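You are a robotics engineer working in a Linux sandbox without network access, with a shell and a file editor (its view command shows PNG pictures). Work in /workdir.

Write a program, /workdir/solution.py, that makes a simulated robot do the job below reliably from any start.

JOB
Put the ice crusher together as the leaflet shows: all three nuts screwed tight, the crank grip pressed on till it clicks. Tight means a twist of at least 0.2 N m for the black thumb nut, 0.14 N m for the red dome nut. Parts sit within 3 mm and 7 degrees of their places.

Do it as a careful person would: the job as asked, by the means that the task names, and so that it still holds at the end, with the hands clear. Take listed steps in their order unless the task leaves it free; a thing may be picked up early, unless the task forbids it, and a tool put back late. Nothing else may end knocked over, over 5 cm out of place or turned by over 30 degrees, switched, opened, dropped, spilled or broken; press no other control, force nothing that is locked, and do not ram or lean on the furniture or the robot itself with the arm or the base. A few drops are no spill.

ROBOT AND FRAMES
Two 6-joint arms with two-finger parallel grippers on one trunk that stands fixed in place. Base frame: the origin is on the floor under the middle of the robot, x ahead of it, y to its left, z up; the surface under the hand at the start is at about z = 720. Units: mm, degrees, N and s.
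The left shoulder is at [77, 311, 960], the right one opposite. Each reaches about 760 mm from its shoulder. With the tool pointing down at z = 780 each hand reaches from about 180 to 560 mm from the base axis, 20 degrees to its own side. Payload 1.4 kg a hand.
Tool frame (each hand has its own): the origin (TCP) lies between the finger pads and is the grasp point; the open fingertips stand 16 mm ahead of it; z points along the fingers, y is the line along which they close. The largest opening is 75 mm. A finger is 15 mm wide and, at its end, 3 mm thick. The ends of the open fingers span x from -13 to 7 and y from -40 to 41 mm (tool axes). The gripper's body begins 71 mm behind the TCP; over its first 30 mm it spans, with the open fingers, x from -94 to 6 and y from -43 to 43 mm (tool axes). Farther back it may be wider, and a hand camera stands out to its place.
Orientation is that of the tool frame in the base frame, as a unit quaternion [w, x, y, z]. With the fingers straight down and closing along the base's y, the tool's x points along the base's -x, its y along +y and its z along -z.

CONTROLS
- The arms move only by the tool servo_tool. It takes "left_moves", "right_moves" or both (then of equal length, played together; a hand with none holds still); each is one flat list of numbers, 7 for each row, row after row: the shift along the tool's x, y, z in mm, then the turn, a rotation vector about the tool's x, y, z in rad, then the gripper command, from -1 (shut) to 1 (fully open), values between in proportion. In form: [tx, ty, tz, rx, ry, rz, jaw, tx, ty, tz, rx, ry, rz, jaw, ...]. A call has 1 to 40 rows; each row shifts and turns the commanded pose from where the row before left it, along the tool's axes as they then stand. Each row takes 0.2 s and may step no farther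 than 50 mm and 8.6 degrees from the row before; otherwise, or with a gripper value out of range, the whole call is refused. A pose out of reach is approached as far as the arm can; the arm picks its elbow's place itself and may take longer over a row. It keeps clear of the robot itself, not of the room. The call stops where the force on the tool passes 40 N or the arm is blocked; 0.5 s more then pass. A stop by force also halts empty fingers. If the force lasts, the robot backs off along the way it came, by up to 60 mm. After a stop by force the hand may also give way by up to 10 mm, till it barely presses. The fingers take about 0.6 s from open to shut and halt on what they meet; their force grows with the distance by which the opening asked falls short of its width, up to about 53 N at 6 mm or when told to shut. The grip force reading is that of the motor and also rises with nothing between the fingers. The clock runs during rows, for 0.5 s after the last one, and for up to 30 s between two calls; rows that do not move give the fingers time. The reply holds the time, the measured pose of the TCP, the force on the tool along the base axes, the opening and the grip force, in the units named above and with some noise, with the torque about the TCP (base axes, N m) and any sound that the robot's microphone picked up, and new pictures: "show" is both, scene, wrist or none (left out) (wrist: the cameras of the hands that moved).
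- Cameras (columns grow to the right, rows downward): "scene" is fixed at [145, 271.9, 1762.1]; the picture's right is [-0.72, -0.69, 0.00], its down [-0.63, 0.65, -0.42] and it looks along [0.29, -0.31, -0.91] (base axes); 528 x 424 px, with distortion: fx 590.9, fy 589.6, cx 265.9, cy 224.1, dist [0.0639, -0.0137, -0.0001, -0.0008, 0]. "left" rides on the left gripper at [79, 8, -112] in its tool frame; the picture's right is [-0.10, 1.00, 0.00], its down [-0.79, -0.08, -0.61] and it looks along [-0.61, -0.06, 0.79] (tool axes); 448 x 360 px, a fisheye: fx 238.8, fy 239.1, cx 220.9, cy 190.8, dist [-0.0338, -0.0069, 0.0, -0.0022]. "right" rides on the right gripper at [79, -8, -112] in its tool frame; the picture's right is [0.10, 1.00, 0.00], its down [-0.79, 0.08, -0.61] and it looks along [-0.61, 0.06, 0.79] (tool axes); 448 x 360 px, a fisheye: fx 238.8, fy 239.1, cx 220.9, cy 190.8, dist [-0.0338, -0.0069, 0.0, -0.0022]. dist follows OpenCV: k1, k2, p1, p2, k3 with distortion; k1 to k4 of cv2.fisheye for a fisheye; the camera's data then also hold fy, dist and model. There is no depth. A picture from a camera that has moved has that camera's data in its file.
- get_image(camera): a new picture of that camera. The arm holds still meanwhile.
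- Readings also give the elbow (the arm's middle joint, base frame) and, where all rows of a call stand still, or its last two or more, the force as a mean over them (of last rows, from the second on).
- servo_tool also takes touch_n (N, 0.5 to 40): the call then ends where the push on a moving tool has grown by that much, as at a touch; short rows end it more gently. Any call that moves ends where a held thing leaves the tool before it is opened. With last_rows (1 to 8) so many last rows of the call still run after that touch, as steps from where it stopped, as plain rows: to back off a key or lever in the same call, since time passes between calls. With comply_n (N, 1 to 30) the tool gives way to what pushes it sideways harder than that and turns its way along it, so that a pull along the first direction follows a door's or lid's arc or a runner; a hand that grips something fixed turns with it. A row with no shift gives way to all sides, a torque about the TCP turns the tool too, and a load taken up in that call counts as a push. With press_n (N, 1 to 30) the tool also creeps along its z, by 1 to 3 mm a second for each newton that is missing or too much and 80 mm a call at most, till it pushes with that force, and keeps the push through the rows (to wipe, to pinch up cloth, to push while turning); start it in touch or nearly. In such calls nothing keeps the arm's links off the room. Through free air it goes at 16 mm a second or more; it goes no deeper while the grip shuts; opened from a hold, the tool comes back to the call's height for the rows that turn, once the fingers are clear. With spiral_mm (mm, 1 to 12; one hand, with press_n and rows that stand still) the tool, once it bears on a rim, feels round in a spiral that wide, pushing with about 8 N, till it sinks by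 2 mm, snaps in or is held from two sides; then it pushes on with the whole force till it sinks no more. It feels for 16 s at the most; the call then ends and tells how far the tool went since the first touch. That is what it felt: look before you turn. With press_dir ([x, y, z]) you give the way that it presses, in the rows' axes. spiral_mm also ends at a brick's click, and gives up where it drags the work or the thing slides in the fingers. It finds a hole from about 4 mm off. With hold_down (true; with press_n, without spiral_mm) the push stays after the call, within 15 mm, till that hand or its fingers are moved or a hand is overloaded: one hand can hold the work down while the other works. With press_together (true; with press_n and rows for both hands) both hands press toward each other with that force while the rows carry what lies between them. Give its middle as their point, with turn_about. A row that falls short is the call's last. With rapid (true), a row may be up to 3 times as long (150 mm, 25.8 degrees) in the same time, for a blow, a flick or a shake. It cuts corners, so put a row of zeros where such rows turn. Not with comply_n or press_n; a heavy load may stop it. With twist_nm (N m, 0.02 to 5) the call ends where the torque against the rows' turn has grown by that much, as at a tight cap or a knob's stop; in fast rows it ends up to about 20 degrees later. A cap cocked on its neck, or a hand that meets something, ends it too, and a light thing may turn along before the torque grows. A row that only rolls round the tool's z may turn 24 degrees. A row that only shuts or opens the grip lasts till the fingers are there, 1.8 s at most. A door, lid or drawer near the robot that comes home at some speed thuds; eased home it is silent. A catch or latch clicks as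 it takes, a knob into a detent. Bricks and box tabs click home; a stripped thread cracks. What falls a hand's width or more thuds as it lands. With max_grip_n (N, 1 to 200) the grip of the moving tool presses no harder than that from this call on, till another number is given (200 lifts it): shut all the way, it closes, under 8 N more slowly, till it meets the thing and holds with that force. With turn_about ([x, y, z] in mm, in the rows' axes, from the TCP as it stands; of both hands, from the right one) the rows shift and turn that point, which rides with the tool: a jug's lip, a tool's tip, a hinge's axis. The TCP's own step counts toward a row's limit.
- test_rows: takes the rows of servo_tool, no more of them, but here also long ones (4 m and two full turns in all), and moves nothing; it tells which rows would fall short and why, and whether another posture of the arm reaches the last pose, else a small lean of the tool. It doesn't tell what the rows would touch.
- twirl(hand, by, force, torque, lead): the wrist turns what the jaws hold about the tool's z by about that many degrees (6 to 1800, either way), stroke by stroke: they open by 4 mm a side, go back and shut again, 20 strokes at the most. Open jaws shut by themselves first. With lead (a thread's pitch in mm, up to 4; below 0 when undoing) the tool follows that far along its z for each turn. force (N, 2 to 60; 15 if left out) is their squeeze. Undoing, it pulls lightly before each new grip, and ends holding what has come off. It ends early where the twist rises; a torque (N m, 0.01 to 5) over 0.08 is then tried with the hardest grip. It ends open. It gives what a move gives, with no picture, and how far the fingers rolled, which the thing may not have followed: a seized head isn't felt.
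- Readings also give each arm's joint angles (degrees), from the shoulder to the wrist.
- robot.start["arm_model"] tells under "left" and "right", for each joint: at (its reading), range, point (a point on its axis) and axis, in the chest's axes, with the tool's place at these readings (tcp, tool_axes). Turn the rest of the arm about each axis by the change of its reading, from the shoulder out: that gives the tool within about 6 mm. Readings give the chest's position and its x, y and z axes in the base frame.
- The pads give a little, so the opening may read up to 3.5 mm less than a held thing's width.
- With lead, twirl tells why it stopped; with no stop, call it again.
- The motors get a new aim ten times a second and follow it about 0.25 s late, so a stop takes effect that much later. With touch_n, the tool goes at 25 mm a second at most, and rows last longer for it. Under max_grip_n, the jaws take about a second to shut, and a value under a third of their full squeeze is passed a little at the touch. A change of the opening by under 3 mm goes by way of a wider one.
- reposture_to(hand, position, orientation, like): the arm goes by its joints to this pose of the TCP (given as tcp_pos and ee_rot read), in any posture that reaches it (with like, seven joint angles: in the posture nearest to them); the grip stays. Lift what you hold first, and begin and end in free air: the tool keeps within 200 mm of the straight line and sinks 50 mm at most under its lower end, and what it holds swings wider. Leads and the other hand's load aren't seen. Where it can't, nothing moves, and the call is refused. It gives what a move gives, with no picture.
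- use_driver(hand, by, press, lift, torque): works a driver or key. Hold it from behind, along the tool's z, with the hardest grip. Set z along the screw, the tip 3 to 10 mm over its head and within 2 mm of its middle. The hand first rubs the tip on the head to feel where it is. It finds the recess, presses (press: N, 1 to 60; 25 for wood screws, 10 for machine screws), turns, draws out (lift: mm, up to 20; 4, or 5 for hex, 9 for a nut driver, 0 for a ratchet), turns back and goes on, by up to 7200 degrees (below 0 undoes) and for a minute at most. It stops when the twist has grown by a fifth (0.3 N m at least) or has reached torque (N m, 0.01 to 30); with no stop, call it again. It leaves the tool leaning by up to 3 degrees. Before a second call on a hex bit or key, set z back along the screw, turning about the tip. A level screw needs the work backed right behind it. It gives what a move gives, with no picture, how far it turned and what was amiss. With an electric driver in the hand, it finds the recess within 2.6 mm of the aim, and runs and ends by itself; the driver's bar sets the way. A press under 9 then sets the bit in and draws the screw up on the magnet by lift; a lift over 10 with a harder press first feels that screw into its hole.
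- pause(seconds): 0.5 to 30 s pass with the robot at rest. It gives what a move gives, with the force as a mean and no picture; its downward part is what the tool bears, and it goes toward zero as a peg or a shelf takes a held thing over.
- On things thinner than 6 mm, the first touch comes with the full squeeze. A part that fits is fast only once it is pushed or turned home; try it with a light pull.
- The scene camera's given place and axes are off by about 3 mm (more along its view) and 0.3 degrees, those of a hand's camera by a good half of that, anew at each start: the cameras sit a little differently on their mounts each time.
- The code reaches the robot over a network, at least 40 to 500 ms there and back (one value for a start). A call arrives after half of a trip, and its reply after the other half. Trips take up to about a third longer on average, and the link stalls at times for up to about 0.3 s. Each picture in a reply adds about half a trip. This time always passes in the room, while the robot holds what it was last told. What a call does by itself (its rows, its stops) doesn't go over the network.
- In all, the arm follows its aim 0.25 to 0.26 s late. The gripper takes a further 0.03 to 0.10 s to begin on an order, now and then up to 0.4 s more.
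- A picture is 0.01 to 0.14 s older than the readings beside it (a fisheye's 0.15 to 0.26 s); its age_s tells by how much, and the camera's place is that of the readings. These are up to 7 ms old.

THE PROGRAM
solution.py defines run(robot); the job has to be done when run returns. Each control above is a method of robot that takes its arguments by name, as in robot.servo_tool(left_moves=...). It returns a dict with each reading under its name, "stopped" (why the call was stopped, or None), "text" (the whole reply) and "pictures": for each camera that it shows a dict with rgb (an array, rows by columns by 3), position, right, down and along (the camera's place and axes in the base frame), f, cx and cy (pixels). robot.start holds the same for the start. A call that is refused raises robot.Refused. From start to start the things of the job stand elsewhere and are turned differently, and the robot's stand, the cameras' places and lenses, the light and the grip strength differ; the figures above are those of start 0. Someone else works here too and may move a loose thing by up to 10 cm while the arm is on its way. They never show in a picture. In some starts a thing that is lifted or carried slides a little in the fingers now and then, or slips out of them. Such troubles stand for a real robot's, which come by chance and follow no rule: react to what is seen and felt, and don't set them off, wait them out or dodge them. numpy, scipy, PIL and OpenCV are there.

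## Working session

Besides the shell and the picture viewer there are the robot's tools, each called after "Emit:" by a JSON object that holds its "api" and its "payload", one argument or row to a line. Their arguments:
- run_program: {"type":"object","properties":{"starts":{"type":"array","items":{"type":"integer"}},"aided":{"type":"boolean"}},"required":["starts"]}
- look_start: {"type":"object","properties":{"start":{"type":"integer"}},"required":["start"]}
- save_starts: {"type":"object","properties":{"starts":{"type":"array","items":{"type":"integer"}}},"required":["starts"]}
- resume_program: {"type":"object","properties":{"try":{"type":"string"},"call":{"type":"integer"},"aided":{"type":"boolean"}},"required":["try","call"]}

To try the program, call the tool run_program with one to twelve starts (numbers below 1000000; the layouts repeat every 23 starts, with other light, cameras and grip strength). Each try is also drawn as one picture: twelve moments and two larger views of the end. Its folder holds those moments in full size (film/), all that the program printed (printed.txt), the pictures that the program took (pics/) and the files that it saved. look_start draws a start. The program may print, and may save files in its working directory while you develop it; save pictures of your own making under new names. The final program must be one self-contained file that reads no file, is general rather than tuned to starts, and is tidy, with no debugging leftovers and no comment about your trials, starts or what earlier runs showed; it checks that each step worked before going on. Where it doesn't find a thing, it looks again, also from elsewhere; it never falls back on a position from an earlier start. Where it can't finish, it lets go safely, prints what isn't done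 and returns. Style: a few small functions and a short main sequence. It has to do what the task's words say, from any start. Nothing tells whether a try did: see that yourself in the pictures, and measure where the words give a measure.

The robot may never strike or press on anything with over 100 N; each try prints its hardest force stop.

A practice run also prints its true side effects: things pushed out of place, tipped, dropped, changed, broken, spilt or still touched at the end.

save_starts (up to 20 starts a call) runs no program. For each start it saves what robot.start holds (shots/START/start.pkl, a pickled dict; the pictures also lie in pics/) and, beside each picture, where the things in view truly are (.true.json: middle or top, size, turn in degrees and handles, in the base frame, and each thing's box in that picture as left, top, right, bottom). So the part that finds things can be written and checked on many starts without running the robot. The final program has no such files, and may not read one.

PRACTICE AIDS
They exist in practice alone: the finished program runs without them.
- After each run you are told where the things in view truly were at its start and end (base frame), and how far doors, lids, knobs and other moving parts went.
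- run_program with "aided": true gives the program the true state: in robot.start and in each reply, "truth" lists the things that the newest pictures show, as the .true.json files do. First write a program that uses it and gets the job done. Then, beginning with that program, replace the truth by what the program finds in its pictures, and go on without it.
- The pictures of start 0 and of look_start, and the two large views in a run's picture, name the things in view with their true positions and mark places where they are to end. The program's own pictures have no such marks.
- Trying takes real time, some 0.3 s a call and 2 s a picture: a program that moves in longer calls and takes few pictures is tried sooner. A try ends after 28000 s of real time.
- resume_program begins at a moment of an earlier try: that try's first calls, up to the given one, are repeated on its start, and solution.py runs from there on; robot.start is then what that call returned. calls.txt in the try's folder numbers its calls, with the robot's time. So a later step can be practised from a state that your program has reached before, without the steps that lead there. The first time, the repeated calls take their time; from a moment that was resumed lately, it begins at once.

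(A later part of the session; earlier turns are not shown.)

View /workdir/tmp/m.png

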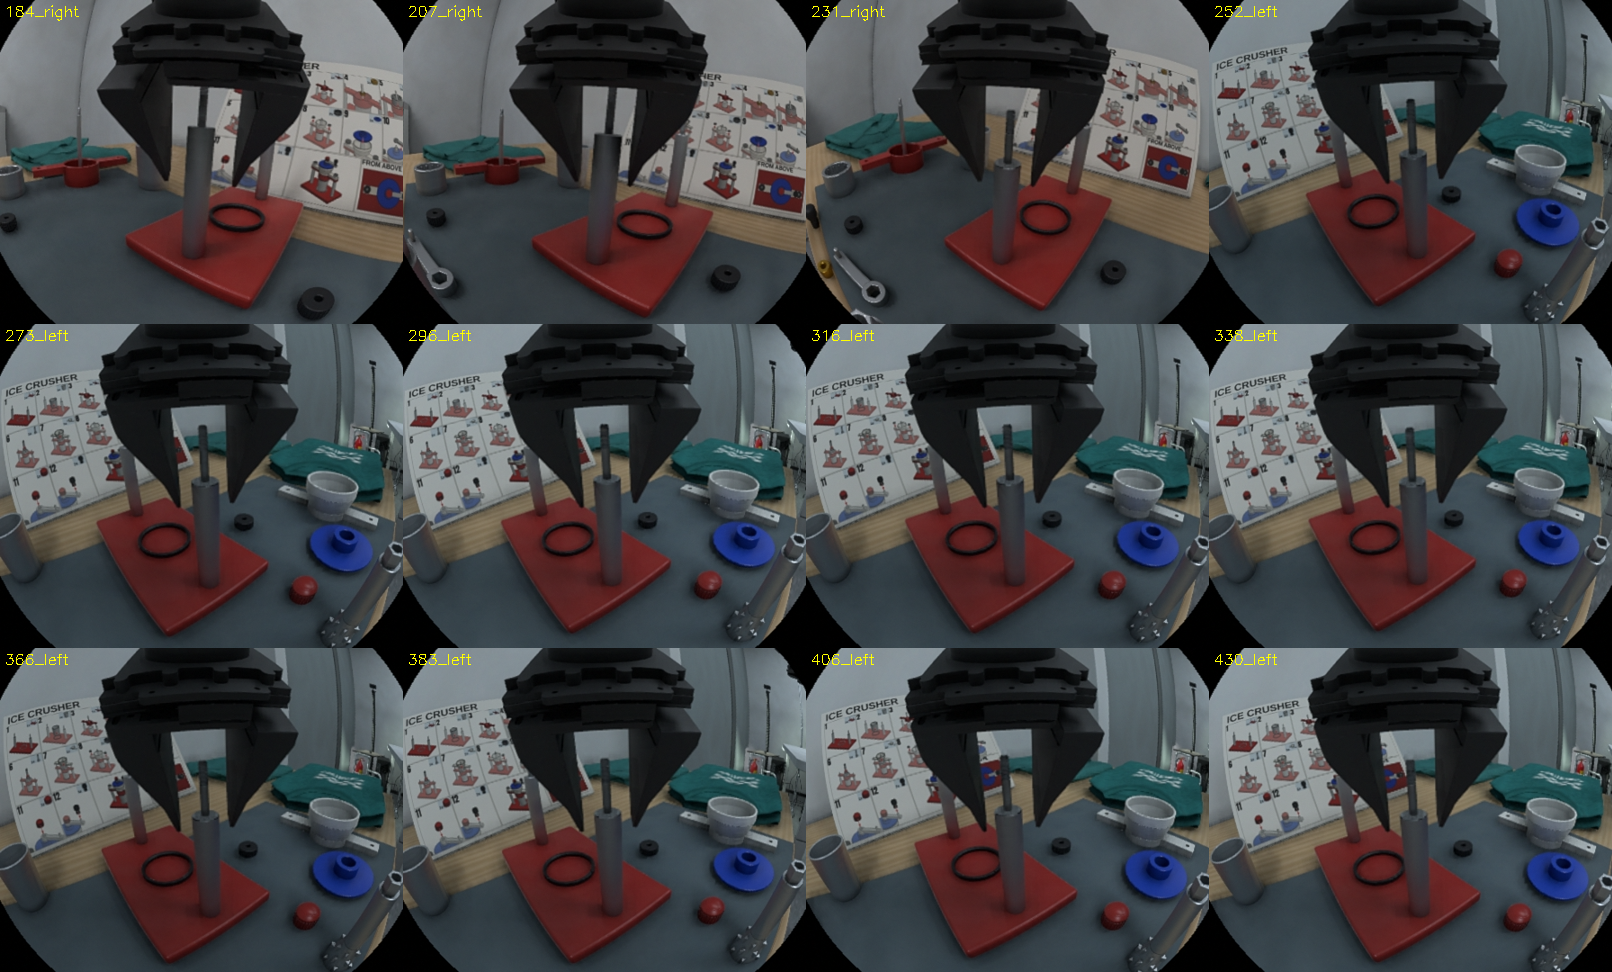

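```bash
cd /workdir; wc -l src/*; cat src/00_head* src/90_main*
```

```text
    88 src/00_head.py
   156 src/10_solids.py
    92 src/20_parts.py
   216 src/30_vision.py
   246 src/40_arm.py
   171 src/50_bench.py
   354 src/60_plan.py
   501 src/70_hands.py
   257 src/80_find.py
   143 src/90_main.py
  2224 total
"""Puts the ice crusher together in the leaflet's order.

The motors' readings are some degrees off, so every pose that matters is measured: models of the parts are
fitted to the edges in the pictures, together with the cameras' own poses.  Units: mm, degrees, N.
"""
import collections
import contextlib
import copy
import itertools

import cv2
import numpy as np
from scipy import ndimage
from scipy.spatial import ConvexHull, cKDTree
from scipy.spatial.transform import Rotation

DEG = np.pi / 180
UP = np.array([0., 0., 1.])


class Setback(Exception):
    """A step did not work out."""


# ---------------------------------------------------------------- poses (4 x 4 matrices)

def pose(position=(0, 0, 0), turn=np.eye(3)):
    T = np.eye(4)
    T[:3, :3], T[:3, 3] = turn, position
    return T


def shift(x=0., y=0., z=0.):
    return pose((x, y, z))


def spin(axis, degrees):
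    """A turn about axis 0, 1 or 2."""
    T, (i, j) = np.eye(4), ((1, 2), (2, 0), (0, 1))[axis]
    T[i, i] = T[j, j] = np.cos(degrees * DEG)
    T[j, i] = np.sin(degrees * DEG)
    T[i, j] = -T[j, i]
    return T


def inv(T):
    return pose(-T[:3, :3].T @ T[:3, 3], T[:3, :3].T)


def moved(T, points):
    return points @ T[:3, :3].T + T[:3, 3]


def from_twist(v):
    """The pose of a shift (mm) and a rotation vector (degrees)."""
    return pose(v[:3], cv2.Rodrigues(np.asarray(v[3:], float) * DEG)[0])


def to_twist(T):
    return np.r_[T[:3, 3], Rotation.from_matrix(T[:3, :3]).as_rotvec() / DEG]


def adjoint(T):
    """Takes a small twist from the frame T to the frame in which T is given."""
    return np.block([[T[:3, :3], np.cross(T[:3, 3], T[:3, :3].T).T * DEG], [np.zeros((3, 3)), T[:3, :3]]])


def unit(v):
    return v / (np.linalg.norm(v, axis=-1, keepdims=True) + 1e-12)


def tilt_of(T):
    return np.arccos(np.clip(T[2, 2], -1, 1)) / DEG


def heading(v):
    return np.arctan2(v[1], v[0]) / DEG


def wrap(degrees, period=360):
    return (degrees + period / 2) % period - period / 2


def firmness(*sigmas):
    """The information matrix of six standard deviations."""
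    return np.diag(1 / np.array(sigmas, float) ** 2)


# ---------------------------------------------------------------- the job

def drag(bench, stand, berth):
    """Pulls the stand over the board by one of its posts."""
    arm, pinch, goal = choose_pull(bench, stand, berth)
    grasp(bench, arm, stand, pinch, 25)
    held, hinge = inv(stand.T) @ arm.hand.T, adjoint(shift(*-POST))
    arm.haul([T @ held for T in glide(stand.T, goal, 2)])
    stand.put(trailed(stand.T, moved(arm.hand.T @ inv(held), POST)), None, hinge.T @ firmness(4, 4, .05, .05, .05, 7) @ hinge)
    let_go(arm, 30)
    glance(bench, arm, stand)


def draw_near(bench, stand):
    """Brings a stand that is too far off within reach, after clearing its way."""
    if not handy(bench, stand.T, 548):
        berth, blocking = choose_berth(bench, stand)
        clear_away(bench, blocking, [moved(T, stand.solids[0].skin(15)) for T in glide(stand.T, berth, 20)])
        for _ in range(12):
            if max(np.linalg.norm(moved(facing(berth, stand.T) - stand.T, s * POST)) for s in SIDES) > 22:
                drag(bench, stand, berth)


def prepare(bench):
    """Gets the stand ready, and fetches the parts out from behind it."""
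    draw_near(bench, bench.part('stand'))
    for part in barred(bench):
        for _ in range(3):
            if not grasps(bench, part) and choose_rake(bench, part):
                rake(bench, part)
        if choose_detour(bench, part, ()):
            relocate(bench, part)


def mount(bench, part, seat):
    """Takes a part to its seat and sets it on."""
    turns = (0, 180) if part.name in ('housing', 'hopper', 'crank') else TURNS
    if part.name == 'crank' and part.parent is None:
        read_hexagon(bench, seat)
    if part.name == 'grip':
        read_crank(bench)
    arm, goal = fetch(bench, part, [pose(seat.T[:3, 3], bench.part('stand').T[:3, :3]) @ spin(2, a) for a in turns])
    seat.local = seat.local @ spin(2, heading((inv(seat.T) @ goal)[:2, 0]))
    fitting, arm.clicked = Fitting(bench, arm, seat), False
    fitting.approach()
    {'crank': engage, 'grip': press}.get(part.name, insert)(fitting)
    fitting.release(KINDS[part.name].release if part.name in TIGHT else 0)


def back_off(bench, arm):
    """Draws a hand up out of whatever it was doing; it keeps only what it really holds."""
    if arm.load and not holds(arm, arm.load):
        arm.load.put(arm.load.T)
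        arm.load = None
    if arm.load:
        near = np.hypot(*(arm.load.T - bench.part('stand').T)[:2, 3]) < 100
        top = max(moved(part.T, part.skin)[:, 2].max() for part in bench.known if not bench.holder(part))
        arm.go(raised(arm.hand.T, max((top if near else BOARD) + 15 - arm.load.T[2, 3], 5)), 8)
    elif Room(bench).gap(hand_hulls(arm, arm.width), arm.hand.T, 25) < 25:
        arm.open_to(min(75, arm.width + 14))
        arm.go(withdrawn(arm.hand.T, 50))
    arm.anchor()


def recheck(bench, stand):
    """Looks at the stand, and searches for it if it has gone."""
    if stand in bench.known:
        with contextlib.suppress(Setback):
            arm, T = choose_view(bench, moved(stand.T, stand.middle), bench.arms, 0, (170, 240))
            bench.visit(arm, T)
            return glance(bench, arm, stand, PLAIN)
    search(bench, stand)


def recover(bench, part, seat, afresh):
    """Frees the hands after a setback, and finds out where the stand and the part now are."""
    for arm in bench.arms:
        bench.mishaps.append((arm.side, arm.q))
        back_off(bench, arm)
        if arm.load:
            put_aside(bench, arm)
    recheck(bench, bench.part('stand'))
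    if not seated(part) and afresh:
        part.put(part.T)
    elif not seated(part) and np.hypot(*(part.T - seat.T)[:2, 3]) < 25:
        thread = KINDS[part.name].release / 2 * (part.name in TIGHT)
        with contextlib.suppress(Setback):
            check_seat(bench, None, part, seat, thread, thread)
    for loose in dict.fromkeys([bench.handled, part]):
        if loose in bench.parts[1:] and loose.parent is None:
            search(bench, loose)


def seated(part):
    return part.parent is not None and part.info is not LEANING


def install(bench, name, x):
    """Carries out one step of the leaflet, with fresh tries after setbacks."""
    seat = Body('seat', local=shift(x, 0, KINDS[name].seat), parent=bench.part(KINDS[name].base))
    part = min((part for part in bench.parts if part.name == name and part.parent is None),
               key=lambda part: np.linalg.norm(part.T - seat.T))
    bench.mishaps, bench.kept_free = [], []
    for attempt in range(9):
        try:
            if attempt or part not in bench.known:
                recover(bench, part, seat, afresh=attempt % 4 == 3)
            if name == 'cup':
                prepare(bench)
            if not seated(part):
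                mount(bench, part, seat)
            if name in TIGHT:
                Screwing(bench, part, seat).run()
            if name == 'grip':
                align(bench, part, seat)
            return
        except (Setback, ValueError, bench.robot.Refused) as trouble:
            print(f'Setback: {trouble}.')
    raise Setback(f'the {name} could not be fitted')


def stand_clear(bench):
    """Lays down what a hand still holds and takes both hands away."""
    for arm in bench.arms:
        with contextlib.suppress(Setback, bench.robot.Refused):
            back_off(bench, arm)
            if arm.load:
                put_aside(bench, arm)
        with contextlib.suppress(Setback, bench.robot.Refused):
            bench.park(arm)


def run(robot):
    bench, steps = Bench(robot), list(STEPS)
    try:
        survey(bench)
        while steps:
            install(bench, *steps[0])
            steps.pop(0)
        print('The ice crusher is put together.')
    except (Setback, ValueError, robot.Refused) as trouble:
        print(f'Stopped: {trouble}. Not done: {", ".join(name for name, _ in steps)}.')
    stand_clear(bench)
```

```bash
cd /workdir; cat src/50_bench* src/60_plan*
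```

```text
# ---------------------------------------------------------------- what stands on the table

FLAT, LEANING = firmness(2, 2, .05, .05, .05, 2), firmness(2, 2, 2, 4, 4, 3)
SEATED, SWIVELS = firmness(.6, .6, .3, .3, .3, 2), firmness(.3, .3, .3, .3, .3, 6)


def hand_hulls(arm, width):
    """The hand's convex pieces, each with its offset."""
    hulls = [(hull, np.zeros(3)) for hull in arm.hulls]
    return hulls + [(hull, np.array([0, s * width / 2, 0])) for s, f in zip(SIDES, arm.fingers) for hull in f.solids]


def along(stops, pace):
    """Joint angles along a broken line, at most so many degrees apart."""
    return np.vstack([np.linspace(a, b, int(abs((b - a) * [1.2, 1.2, 1.2, 1, 1, .8]).max() / pace) + 2)[1:]
                      for a, b in zip(stops, stops[1:])])


def track(view, part):
    """Measures a held part. Little of it shows, so the grip counts for much, unless the part has slid between the pads."""
    belief, firm, finds = part.belief, part.info, []
    slides = shift(*-4 * part.parent.T[2, :3]) @ belief, adjoint(belief).T @ firmness(4, .6, 4, .7, 7, 1) @ adjoint(belief)
    for start, info in ((belief, firm), slides):
        part.put(start, part.parent, info)
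        sweep([view], part, [part])
        gained = fit([view], [part], [part], (4, 2) if info is firm else (6, 4, 2))
        step = np.linalg.solve(gained + 10 * info, (gained + info) @ to_twist(inv(start) @ part.local))
        finds.append((support([view], part), start @ from_twist(step)))
    (stayed, near), (slid, far) = finds
    has_slid = slid > 1.6 * stayed + .03
    turn = to_twist(inv(belief) @ near)[5] * (stayed > .5 and part.name in WINGED)
    part.put(far if has_slid else belief @ spin(2, turn), part.parent, firm)
    part.local = far if has_slid else near


class Room:
    """The obstacles, as points, and how far a hand stays from them."""

    def __init__(self, bench, without=None):
        bodies = [b for b in bench.known + bench.furniture if without not in b.chain() and not bench.holder(b)]
        self.ground, self.points = bench.ground, np.vstack([moved(b.T, b.skin) for b in bodies])
        self.few = thinned(self.points, 9)
        self.tree = cKDTree(self.few)

    def limb_gap(self, T, q):
        """The least distance between anything and the wrist or forearm behind a hand at T."""
        wrist = T @ shift(-44, 0, -166.35) @ spin(2, -q[5])
        bent = wrist @ spin(0, q[4])
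        forearm = bent @ shift(z=-74) @ spin(1, -q[3])
        steps = np.arange(0, -220, -30)[:, None]
        cores = np.vstack([moved(wrist, steps[:3] * [1, 0, 0]), moved(bent, steps[1:3] * UP), moved(forearm, steps * UP)])
        return self.tree.query(cores)[0].min() - 42

    def gap(self, hulls, T, limit, rough=False):
        """The least distance, up to a limit, between anything and these pieces of a hand at T."""
        corners = moved(T, np.vstack([hull.corners + offset for hull, offset in hulls]))
        points = self.few if rough else self.points
        points = points[points[:, 2] > corners[:, 2].min() - limit]
        points = moved(inv(T), points[((points > corners.min(0) - limit) & (points < corners.max(0) + limit)).all(1)])
        return min(limit, (corners[:, 2] - self.ground(corners, 4)).min() + 3,
                   *(hull.distance(points - offset).min(initial=limit) for hull, offset in hulls))


class Bench:
    """The robot and all that it knows of the table."""

    def __init__(self, robot):
        self.robot, self.arms = robot, [Arm(robot, side) for side in ('left', 'right')]
        self.board, self.random = Body('board', SHAPES['board'], gap=50), np.random.default_rng(0)
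        self.parts = [Body(name, SHAPES[name]) for name in ['stand'] + [name for name, _ in STEPS]]
        self.kept_free, self.mishaps, self.handled = [], [], None
        self.chest = Body('chest', [box('hand', (0, 162), (-440, 440), (800, 856))], gap=12)
        self.leaflet = Body('leaflet', SHAPES['leaflet'], shift(y=330), self.board, gap=8)
        self.furniture = [self.chest, self.leaflet]

    @property
    def known(self):
        """The parts whose whereabouts are known; a lost one has no prior."""
        return [part for part in self.parts if self.holder(part) or part.chain()[-1].info is not None]

    def part(self, name):
        return next(part for part in self.parts if part.name == name)

    def holder(self, body):
        return next((arm for arm in self.arms if arm.hand in body.chain()), None)

    def ground(self, points, margin=0):
        x, y, _ = abs(moved(inv(self.board.T), points)).T
        return np.where((x < 299 + margin) & (y < 149 + margin), BOARD, TABLE)

    def lay(self, part, T, eye=None):
        """Notes that a part lies loose at about this pose; it is slid along the line of sight till it has support."""
        for _ in range(2):
            skin = moved(T, part.skin)
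            ray = UP if eye is None else unit(eye - skin.mean(0))
            T = shift(*ray * (self.ground(skin) - skin[:, 2]).max() / ray[2]) @ T
        on_edge = np.ptp(self.ground(skin, 3) + self.ground(skin, -3)) > 0 and part.name != 'stand'
        if tilt_of(T) < 35 and not on_edge:
            part.put(shift(*T[:2, 3], self.ground(skin).max()) @ spin(2, heading(T[:2, 0])), None, FLAT)
        else:
            part.put(T, None, LEANING)

    def shoot(self, arm):
        picture = self.robot.get_image(camera=arm.side)['pictures'][arm.side]
        expected, firm = arm.model.expect(arm.q)
        arm.hand.put(expected, None, firm)
        return View(picture, arm.camera, [self.board, *self.known, *arm.fingers, arm.palm])

    def look(self, arm, *subjects):
        """Takes a picture; measures the hand's pose from the things around it, and the subjects' poses too."""
        view, things = self.shoot(arm), [self.board] + [b for b in self.known if not self.holder(b)]
        subjects = [b for b in subjects if b in things]
        marks = [b for b in things if not set(b.chain()) & set(subjects)]
        sweep([view], arm.hand, marks)
        fit([view], [arm.hand], marks, (6, 3))
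        for body in subjects:
            if body.info is not SEATED:
                sweep([view], body, [b for b in things if body in b.chain()])
        gained = fit([view], [arm.hand, *subjects], things, (4, 2))
        arm.model.learn(arm.q, arm.hand.local, gained[:6, :6] / 4)
        if arm.load:
            track(view, arm.load)
        return view

    def route(self, arm, goal, roundabout):
        """Joint angles along a way to the goal that keeps clear of everything."""
        room, hulls = Room(self), hand_hulls(arm, max(arm.width, 37.5 * (arm.jaw + 1)))
        if arm.load:
            hulls.append((Hull('hand', moved(arm.load.local, arm.load.skin[::5])), np.zeros(3)))

        def gap(q):
            T = arm.model.pose_at(q)
            return min(room.gap(hulls, T, 25, True), room.limb_gap(T, q), 8 * fold_left(q))

        def free(q):
            return gap(q) >= min(margin, *(least - 2 + 1.5 * abs(q - end).max() for end, least in ends))

        ends = [(q, gap(q)) for q in (arm.q, goal)]
        for attempt in range(20 * roundabout, 900):
            size, margin = min(attempt / 40, 1) ** .5 + attempt / 900, np.interp(attempt, (100, 700), (25, 9))
            lift = self.random.uniform([-12, -40, -20, -25, -15, -30], [12, -5, 30, 25, 15, 30], (2, 6)) * size
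            vias = np.array([arm.q, goal]) + lift * self.random.uniform(.3, 1.2, (2, 1))
            stops = [arm.q, *(vias.clip(LOWEST + 4, HIGHEST - 4) if attempt else []), goal]
            if all(map(free, self.random.permutation(along(stops, 2)))):
                return along(stops, 6)
        raise Setback(f'no free way for the {arm.side} hand')

    def travel(self, arm, T):
        """Takes a hand to a pose; by another way if the robot itself is in the first one."""
        goal = arm.model.joints_for(T)
        for attempt in range(3):
            done = arm.follow(self.route(arm, goal, attempt), rest=3)
            trouble = arm.reply['stopped']
            arm.anchor()
            if trouble:
                raise Setback(trouble)
            if done or abs(arm.q - goal).max() < 3:
                return
        raise Setback(f'the {arm.side} arm fell short')

    def park(self, arm):
        T = shift(250, 470 * arm.sign, 1000) @ aimed(35 * arm.sign, 0)
        if np.linalg.norm(arm.hand.T[:3, 3] - T[:3, 3]) > 40:
            self.travel(arm, T)

    def visit(self, arm, T):
        """Takes a hand to a pose, with the other one out of its way."""
        self.park(self.arms[arm is self.arms[0]])
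        self.travel(arm, T)


# ---------------------------------------------------------------- choosing a hand and a pinch

HOVER = 45
PITCHES, ODD_PITCHES = (0, 15, 30, 42, 52), (-45, -36, -28, 58)
FINGERTIP = np.array([(7, 0, 14.5), (0, 0, 16), (-9, 0, 12), (-28, 0, -14)])
POST = np.array([STUD, 0, 0])
TURNS, HUB_FLATS = range(0, 360, 15), (-30, 30, 150, 210)


def raised(T, by):
    return shift(z=by) @ T


def turned(T, degrees):
    return pose(T[:3, 3], (spin(2, degrees) @ T)[:3, :3])


def withdrawn(T, by):
    """A hand's pose farther up, with the same things between its fingers; near the chest it also moves ahead."""
    way = np.array([.5 * (T[0, 3] < 215), 0, 1])
    return shift(*by * (way - T[:3, 1] * (T[:3, 1] @ way))) @ T


def span(part, pinch):
    """How wide a part is between the pads: at the crank's pin, from foot to top, or across its axis."""
    if part.name == 'crank' and pinch[0, 3] > PIN / 2:
        return 5.2
    return np.ptp(part.skin[:, 2]) if abs(pinch[2, 1]) > .7 else KINDS[part.name].width


def pinch_at(tip, pitch, aside=0):
    """The hand's pose in a part's frame with the fingertips at this height."""
    drop = -moved(aimed(0, pitch), FINGERTIP)[:, 2].min()
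    return shift(-1.5 - pitch / (20 if pitch > 0 else 6.5), aside, tip + drop) @ aimed(0, pitch)


def pinches(name, pitches):
    """The hand's possible poses in a part's frame, each with its pitch."""
    kind, places = KINDS[name], [spin(2, turn) for turn in (HUB_FLATS if name == 'crank' else TURNS)]
    if name == 'stand':
        places = [shift(STUD) @ place for place in places if place[0, 0] < .6]
    for tip, pitch, s in itertools.product(kind.tips, pitches, SIDES if kind.aside else (1,)):
        if name != 'stand' or pitch >= 30 + 10 * (tip < 70):
            yield from ((place @ pinch_at(tip, pitch, s * kind.aside), pitch) for place in places)


class Chooser:
    """Rates poses of a hand by how well they are reached and how clear of things they are."""

    def __init__(self, bench, part=None):
        self.room, self.known, self.mishaps, self.rotor = Room(bench, part), {}, bench.mishaps, bench.part('rotor')
        self.chest = bench.chest.skin[bench.chest.skin[:, 0] > 120]

    def cost(self, arm, T, width, heights, fine=0):
        """Fine moves want a well bent elbow."""
        key = arm.side, width, heights, fine, *T[:3].round(1).ravel()
            self.known[key] = self.rate(arm, T, width, heights, fine)

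    def rate(self, arm, T, width, heights, fine):
        joints = np.array([arm.model.joints_for(withdrawn(T, h)) for h in (heights[0], heights[-1])])
        free = min(map(leeway, joints))
        if free < 0:
            return np.inf
        hulls = hand_hulls(arm, min(width, 75))
        gap = min(self.room.limb_gap(arm.model.pose_at(q), q) for q in joints) - 3
        for at in (withdrawn(T, h) for h in heights if gap >= 2.5):
            gap = min(gap, self.room.gap(hulls, at, 12), self.chest_gap(hulls, at))
        if gap < 2.5:
            return np.inf
        straight = max(75 - joints[:, 2].mean(), 0) ** 2 / 300
        unlucky = sum(abs(joints[0] - q).max() < 20 for side, q in self.mishaps if side == arm.side)
        return 12 / (free + 3) + 12 / gap + abs(joints[0, 4:]).sum() / 60 + fine * straight + 1.5 * unlucky

    def chest_gap(self, hulls, T):
        """The robot keeps its hand, and the camera a little less so, away from its chest."""
        points = moved(inv(T), self.chest[np.linalg.norm(self.chest - T[:3, 3], axis=1) < 200])
        return min(hull.distance(points - offset).min(initial=99) - (3 if k == 3 else 16)
                   for k, (hull, offset) in enumerate(hulls))

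    def opening(self, arm, part, pinch):
        """The cost of pinching a part, and the opening to come down with: a narrower one if there is little room."""
        for spare, risk in ((26, 0), (13, 2)):
            width = span(part, pinch) + spare
            cost = self.cost(arm, part.T @ pinch, width, (0, 20, HOVER), .3) + risk
            if cost < np.inf:
                shut = self.room.gap(hand_hulls(arm, span(part, pinch)), part.T @ pinch, 3)
                return cost if shut > 1.5 else np.inf, width
        return cost, width

    def taking(self, arm, part, pinch):
        return self.opening(arm, part, pinch)[0]

    def fitting(self, arm, part, goal, pinch):
        """The cost of fitting a part that is held so, if its seat is at the goal."""
        kind, width, T = KINDS[part.name], span(part, pinch), goal @ pinch
        heights = kind.release, (kind.release + kind.entry) / 2, kind.entry + 10, kind.clear + 25
        return self.cost(arm, T, width + 10, heights) + self.cost(arm, T, width, (kind.entry,), 3) / 3

    def meshing(self, arm, crank, goal, pinch, trial):
        """The cost of the handier of the two turns from the goal that fit the rotor's hexagon, and that turn."""
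        turn = (heading(self.rotor.T[:2, 0]) + trial - heading(goal[:2, 0])) % 60
        return min((min(self.fitting(arm, crank, goal @ spin(2, a), pinch), 999) + abs(a) / 40, a) for a in (turn, turn - 60))

    def swinging(self, arm, crank, goal, pinch):
        """The crank goes on only where the hexagon lets it, and is then swung to the goal."""
        costs = [self.meshing(arm, crank, goal, pinch, trial)[0] for trial in (-12, 12)]
        return (sum(costs) + self.fitting(arm, crank, goal, pinch)) / 3 if max(costs) < 999 else np.inf


def choose(bench, part, goals):
    """The best (arm, pinch, goal) by which one pinch takes the part to one of the goals; None if there is none."""
    chooser, best = Chooser(bench, part), (np.inf, None)
    rate = chooser.swinging if part.name == 'crank' else chooser.fitting
    for arm, (pinch, pitch) in itertools.product(bench.arms, pinches(part.name, PITCHES) if tilt_of(part.T) < 45 else ()):
        cost = abs(pitch - 15) / 25 + chooser.taking(arm, part, pinch)
        for goal in goals if cost < best[0] else ():
            total = cost + rate(arm, part, goal, pinch)
            if total < best[0]:
                best = total, (arm, pinch, goal)
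    return best[1]


def grasps(bench, part):
    """Every (cost, arm, pinch) that takes a loose part, whichever way up it lies; less firm ones are the last resort."""
    chooser, tilt, pitches = Chooser(bench, part), tilt_of(part.T), PITCHES + ODD_PITCHES
    if tilt < 45:
        frames = glide(part.T, settled(part, part.T), 14)[:1 + (tilt > 15)]
        firm = [inv(part.T) @ frame @ pinch for frame in frames for pinch, _ in pinches(part.name, pitches)]
    else:
        waist = moved(part.T, (KINDS[part.name].tips[0] + 6) * UP)
        floor = bench.ground(waist[None])[0]
        yaws = TURNS if tilt > 135 else heading(part.T[:2, 2]) + np.arange(0, 360, 90 if part.radius < 25 else 180)
        firm = [inv(part.T) @ shift(*waist[:2], floor) @ spin(2, yaw) @ pinch_at(max(waist[2] - floor - 7, 2.5), pitch)
                for yaw in yaws for pitch in pitches]
        firm = [raised(pinch, max(2 - moved(pinch, FINGERTIP)[:, 2].min(), 0) * (pinch[2, 2] < -.3)) for pinch in firm]
        firm = [pinch for pinch in firm
                if all(hull.distance(moved(inv(pinch), part.skin) - offset).min() > 1
                       for hull, offset in hand_hulls(bench.arms[0], min(span(part, pinch) + 26, 75)))]

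    def rated(options, risk):
        costs = [(chooser.taking(arm, part, pinch) + risk, arm, pinch) for pinch in options for arm in bench.arms]
        return [option for option in costs if option[0] < np.inf]

    options = rated(firm, 0)
    if min((cost for cost, _, _ in options), default=9) > 5:
        hands = [part.T @ pinch for pinch in firm]
        eased = [raised(T, 4.5) for T in hands] + [shift(*s * 4.5 * np.cross(UP, T[:3, 1])) @ T for T in hands for s in SIDES]
        eased += [turned(T, a) for T in hands for a in (-15, 15) if 45 < tilt < 135]
        options += rated([inv(part.T) @ T for T in eased], 1.5)
        if part.name == 'crank' and tilt < 15:
            options += rated([shift(PIN) @ spin(2, turn) @ pinch_at(11, pitch) for turn in TURNS for pitch in PITCHES], 4)
    return sorted(options, key=lambda option: option[0])


class Rests:
    """The free places on the board for a part, the nearest to the stand and the robot first."""

    def __init__(self, bench, part):
        self.part, self.board, self.chooser = part, bench.board.T, Chooser(bench, part)
        self.taken = cKDTree(np.vstack([self.chooser.room.few, *bench.kept_free])[:, :2])
        grid = moved(self.board, np.array(list(itertools.product(range(-260, 261, 26), range(-121, 122, 22), [9]))))
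        room = self.taken.query(grid[:, :2])[0] - np.ptp(part.skin[:, 1]) / 2
        liking = np.linalg.norm(grid - bench.part('stand').T[:3, 3] * [.7, .7, 1], axis=1) - 4 * np.minimum(room, 50)
        self.spots = [grid[k] for k in np.argsort(liking) if room[k] > 14]

    def ways(self, arm, pinch, spot, tilt):
        """Each (cost, hand's pose) for setting the part down at a spot, with its axis tilted about so far."""
        part = self.part
        for pitch in (-30, -15, *PITCHES):
            held = aimed(0, pitch) @ inv(pinch)
            skin, askew = moved(held, part.skin), abs(tilt_of(held) - tilt)
            foot = np.r_[moved(held, part.middle)[:2], skin[:, 2].min()]
            for turn in TURNS if askew < 22 else ():
                place = shift(*spot) @ spin(2, turn) @ shift(*-foot)
                points, T = moved(place, skin[::9]), place @ aimed(0, pitch)
                cost = askew / 4 + self.chooser.cost(arm, T, span(part, pinch) + 14, (0, HOVER), .3)
                if (cost < np.inf and (abs(moved(inv(self.board), points)[:, :2]) < [296, 146]).all()
                        and self.taken.query(points[:, :2])[0].min() > 12):
                    yield cost, T


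def choose_detour(bench, part, goals):
    """The (arm, pinch, hand's pose) for laying a part down so that it is easier to take to its seat, or None."""
    rests, options, tilt = Rests(bench, part), {}, 90 * round(tilt_of(part.T) / 90)
    for cost, arm, pinch in grasps(bench, part):
        options.setdefault((arm, round(pinch[2, 2], 1), round(pinch[2, 0], 1)), (cost, arm, pinch))
    for aim, spot in itertools.product(sorted({max(tilt - 90, 0), tilt}), rests.spots[:12] + rests.spots[12::6]):
        plans = [(cost + more, arm, pinch, T) for cost, arm, pinch in options.values()
                 for more, T in rests.ways(arm, pinch, spot, aim)]
        alike, tried = 30 if aim == 90 or part.name in WINGED else 360, set()
        for _, arm, pinch, T in sorted(plans, key=lambda plan: plan[0]):
            facing_way = heading((T @ inv(pinch))[:2, 2 if aim == 90 else 0]) % 360 // alike
            if facing_way not in tried and promising(bench, part, T @ inv(pinch), goals):
                return arm, pinch, T
            tried.add(facing_way)


def settled(part, T):
    """The pose into which a part tips when it is let go at T: on its foot, on its side or on its head."""
    tilt, middle = tilt_of(T), moved(T, part.middle)
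    by = (90 * round(tilt / 90) - tilt) * unit(np.cross(UP, T[:3, 2]))
    return from_twist(np.r_[middle, by]) @ shift(*-middle) @ T


def promising(bench, part, T, goals):
    """Whether, from T, one more pinch would take the part to its seat, or onto its foot if it lies on its side."""
    before = part.local, part.parent, part.info
    bench.lay(part, settled(part, T))
    if tilt_of(T) > 45:
        good = any(cost < 6 and pinch[2, 2] < -.6 for cost, _, pinch in grasps(bench, part))
    else:
        good = not goals or choose(bench, part, goals) is not None
    part.put(*before)
    return good


def on_its_edge(part):
    return part.name == 'crank' and 45 < tilt_of(part.T) < 135


def choose_rake(bench, part):
    """The (arm, hand's pose from the part's summit, stroke) that draw a far part in or tip the crank over, or None."""
    chooser, around, options, top = Chooser(bench, part), Chooser(bench), [], summit(part)
    for arm in bench.arms:
        out = (part.T - arm.model.shoulder)[:3, 3] * [1, 1, 0]
        if on_its_edge(part):
            way, start, length, hands = -unit(part.T[:3, 2] * [1, 1, 0]), (17, 14), 31, ((0,), PITCHES, (-40, -20, 0, 20, 40))
        elif np.linalg.norm(out) > 670:
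            way, start, length, hands = -unit(out), (part.radius + 4, 3.5), 48, ((-90, 90), (46, 50, 54, 58), (-12, 0, 12))
        else:
            continue
        for roll, pitch, turn in itertools.product(*hands):
            T = shift(*-start[0] * way - start[1] * UP) @ aimed(heading(out) + turn, pitch) @ spin(2, roll) @ shift(z=-15)
            cost = sum(chooser.cost(arm, shift(*top + k * length * way) @ T, 0, (0, 30)) for k in (0, .5, 1)) + abs(turn) / 6
            if on_its_edge(part):
                cost += around.cost(arm, shift(*top) @ T, 0, (0, 15)) + pitch / 25
            if cost < np.inf:
                options.append((cost, (arm, T, length * way)))
    return min(options, key=lambda option: option[0])[1] if options else None


def summit(part):
    return np.r_[moved(part.T, part.middle)[:2], moved(part.T, part.skin)[:, 2].max()]


def hindrance(bench, part):
    """The loose part that keeps the hands from another one, or None."""
    loose = [other for other in bench.known[1:] if other.parent is None and other is not part]
    for other in sorted(loose, key=lambda other: np.linalg.norm((other.T - part.T)[:2, 3]) - other.radius)[:3]:
        info, other.info = other.info, None
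        freed = grasps(bench, part)
        other.info = info
        if freed:
            return other


def barred(bench):
    """The loose parts that the growing assembly would keep the hands from."""
    future, parts, furniture = {'stand': bench.part('stand')}, [], bench.furniture
    for part, (name, x) in zip(bench.parts[1:], STEPS):
        if part in bench.known and part.parent is None and not any(cost < 7 for cost, _, _ in grasps(bench, part)):
            parts.append(part)
        future[name] = Body(name, SHAPES[name], shift(x, 0, KINDS[name].seat), future[KINDS[name].base])
        bench.furniture = bench.furniture + [future[name]]
    bench.furniture = furniture
    return parts


def facing(T, other):
    """The stand is alike at both ends: T, or T turned end for end, whichever is more like the other pose."""
    return T @ spin(2, 180 * (T[:3, 0] @ other[:3, 0] < 0))


def trailed(T, post):
    """The stand's pose once a post has been pulled to this point; it swings about the other one."""
    return shift(*post[:2], BOARD) @ spin(2, heading(post - moved(T, -POST))) @ shift(*-POST)


def choose_pull(bench, stand, berth):
    """The (arm, pinch, stand's pose) that pull the post which lags most some way toward its place."""
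    ends = [(T, moved(facing(berth, T) - T, POST)) for T in (stand.T, stand.T @ spin(2, 180))]
    for T, way in sorted(ends, key=lambda end: -np.linalg.norm(end[1])):
        stand.put(T, None, FLAT)
        plan = choose(bench, stand, [trailed(T, moved(T, POST) + unit(way) * np.clip(np.linalg.norm(way), 10, 55))])
        if plan:
            return plan
    raise Setback('no hand can pull the stand nearer')


def handy(bench, T, reach):
    """Whether a stand at T is well within reach, with the board under both posts."""
    points = moved(T, np.outer((0, -1, 1), POST))
    radii = np.hypot(points[:, 0] - 60, abs(points[:, 1]) - 300)
    return radii[0] < reach and radii.max() < reach + 25 and points[:, 0].min() > 300 and bench.ground(points, -5).min() == BOARD


def glide(start, end, pace):
    """Poses on the way from one pose to another, at most so many mm or degrees apart."""
    step = to_twist(inv(start) @ end)
    return [start @ from_twist(step * k) for k in np.linspace(0, 1, int(np.linalg.norm(step) / pace) + 2)]


def choose_berth(bench, stand):
    """The nearest place within reach to drag the stand to, and the parts that lie in the way."""
    plate, options = stand.solids[0], []
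    loose = [(part, moved(part.T, thinned(part.skin, 8))) for part in bench.known if not part.parent and part is not stand]
    for x, y, turn in itertools.product(range(-150, 151, 25), range(-60, 61, 15), (-20, 0, 20)):
        T = bench.board.T @ shift(x, y, BOARD - TABLE) @ spin(2, turn)
        T = facing(T, stand.T)
        if handy(bench, T, 520) and (bench.ground(moved(T, plate.corners)) == BOARD).all():
            way = [inv(at) for at in glide(stand.T, T, 20)]
            blocking = [part for part, skin in loose if min(plate.distance(moved(back, skin)).min() for back in way) < 18]
            cost = np.linalg.norm(to_twist(inv(stand.T) @ T)) + sum(15 + part.radius for part in blocking)
            options.append((cost, T, blocking))
    if not options:
        raise Setback('there is no place within reach for the stand')
    return min(options, key=lambda option: option[0])[1:]


def choose_view(bench, point, arms, skip=0, distances=(60, 110, 170, 240)):
    """A hand and a pose from which its camera sees a point well; skip passes over the best ones."""
    chooser, options = Chooser(bench), []
    for arm, pitch, turn, distance in itertools.product(arms, (0, 20, 40), (-45, 0, 45), distances):
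        yaw = heading(point - arm.model.shoulder[:3, 3]) + turn
        T = shift(*point) @ aimed(yaw, pitch) @ shift(-40 + distance / 4, 0, -distance)
        cost, eye = chooser.cost(arm, T, 75, (-12, 0)), (T @ arm.camera.local)[:3, 3]
        if cost < np.inf:
            aims = point + 12 * np.array([(1, 0, 0), (-1, 0, 0), (0, 1, 0), (0, -1, 0), (0, 0, 1)]) - eye
            hidden = cast(bench.known, eye, unit(aims))[0] < np.linalg.norm(aims, axis=1) - 35
            options.append((cost + distance * (1 + pitch / 70) / 60 + 2 * hidden.sum(), arm, T))
    if not options:
        raise Setback('no place to look from')
    return sorted(options, key=lambda option: option[0])[3 * skip % len(options)][1:]


def choose_strokes(bench, nut, axis):
    """The (arm, pinch, first and last angle) that turn a nut about its axis farthest in one stroke."""
    room, turns, best = Room(bench, nut), np.arange(-240, 241, 5), (-np.inf, None)
    for arm, pitch in itertools.product(bench.arms, (15, 30, 42, 52, 62)):
        pinch, hulls = pinch_at(3.5, pitch), hand_hulls(arm, KINDS[nut.name].width + 10)
        poses = [axis @ spin(2, turn) @ pinch for turn in turns]
        joints = np.array([[arm.model.joints_for(raised(T, h)) for h in (0, 30)] for T in poses])
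        runs, count = ndimage.label([min(map(leeway, q)) > 3 and q[0, 2] > 40 and room.gap(hulls, T, 6) > 3
                                     for T, q in zip(poses, joints)])
        for run in range(1, count + 1):
            arc = turns[runs == run]
            worth = min(np.ptp(arc), 200) - pitch
            if np.ptp(arc) >= 60 and worth > best[0]:
                best = worth, (arm, pinch, min(arc[-1] - 5, arc.mean() + 100), max(arc[0] + 5, arc.mean() - 100))
    return best[1]
```

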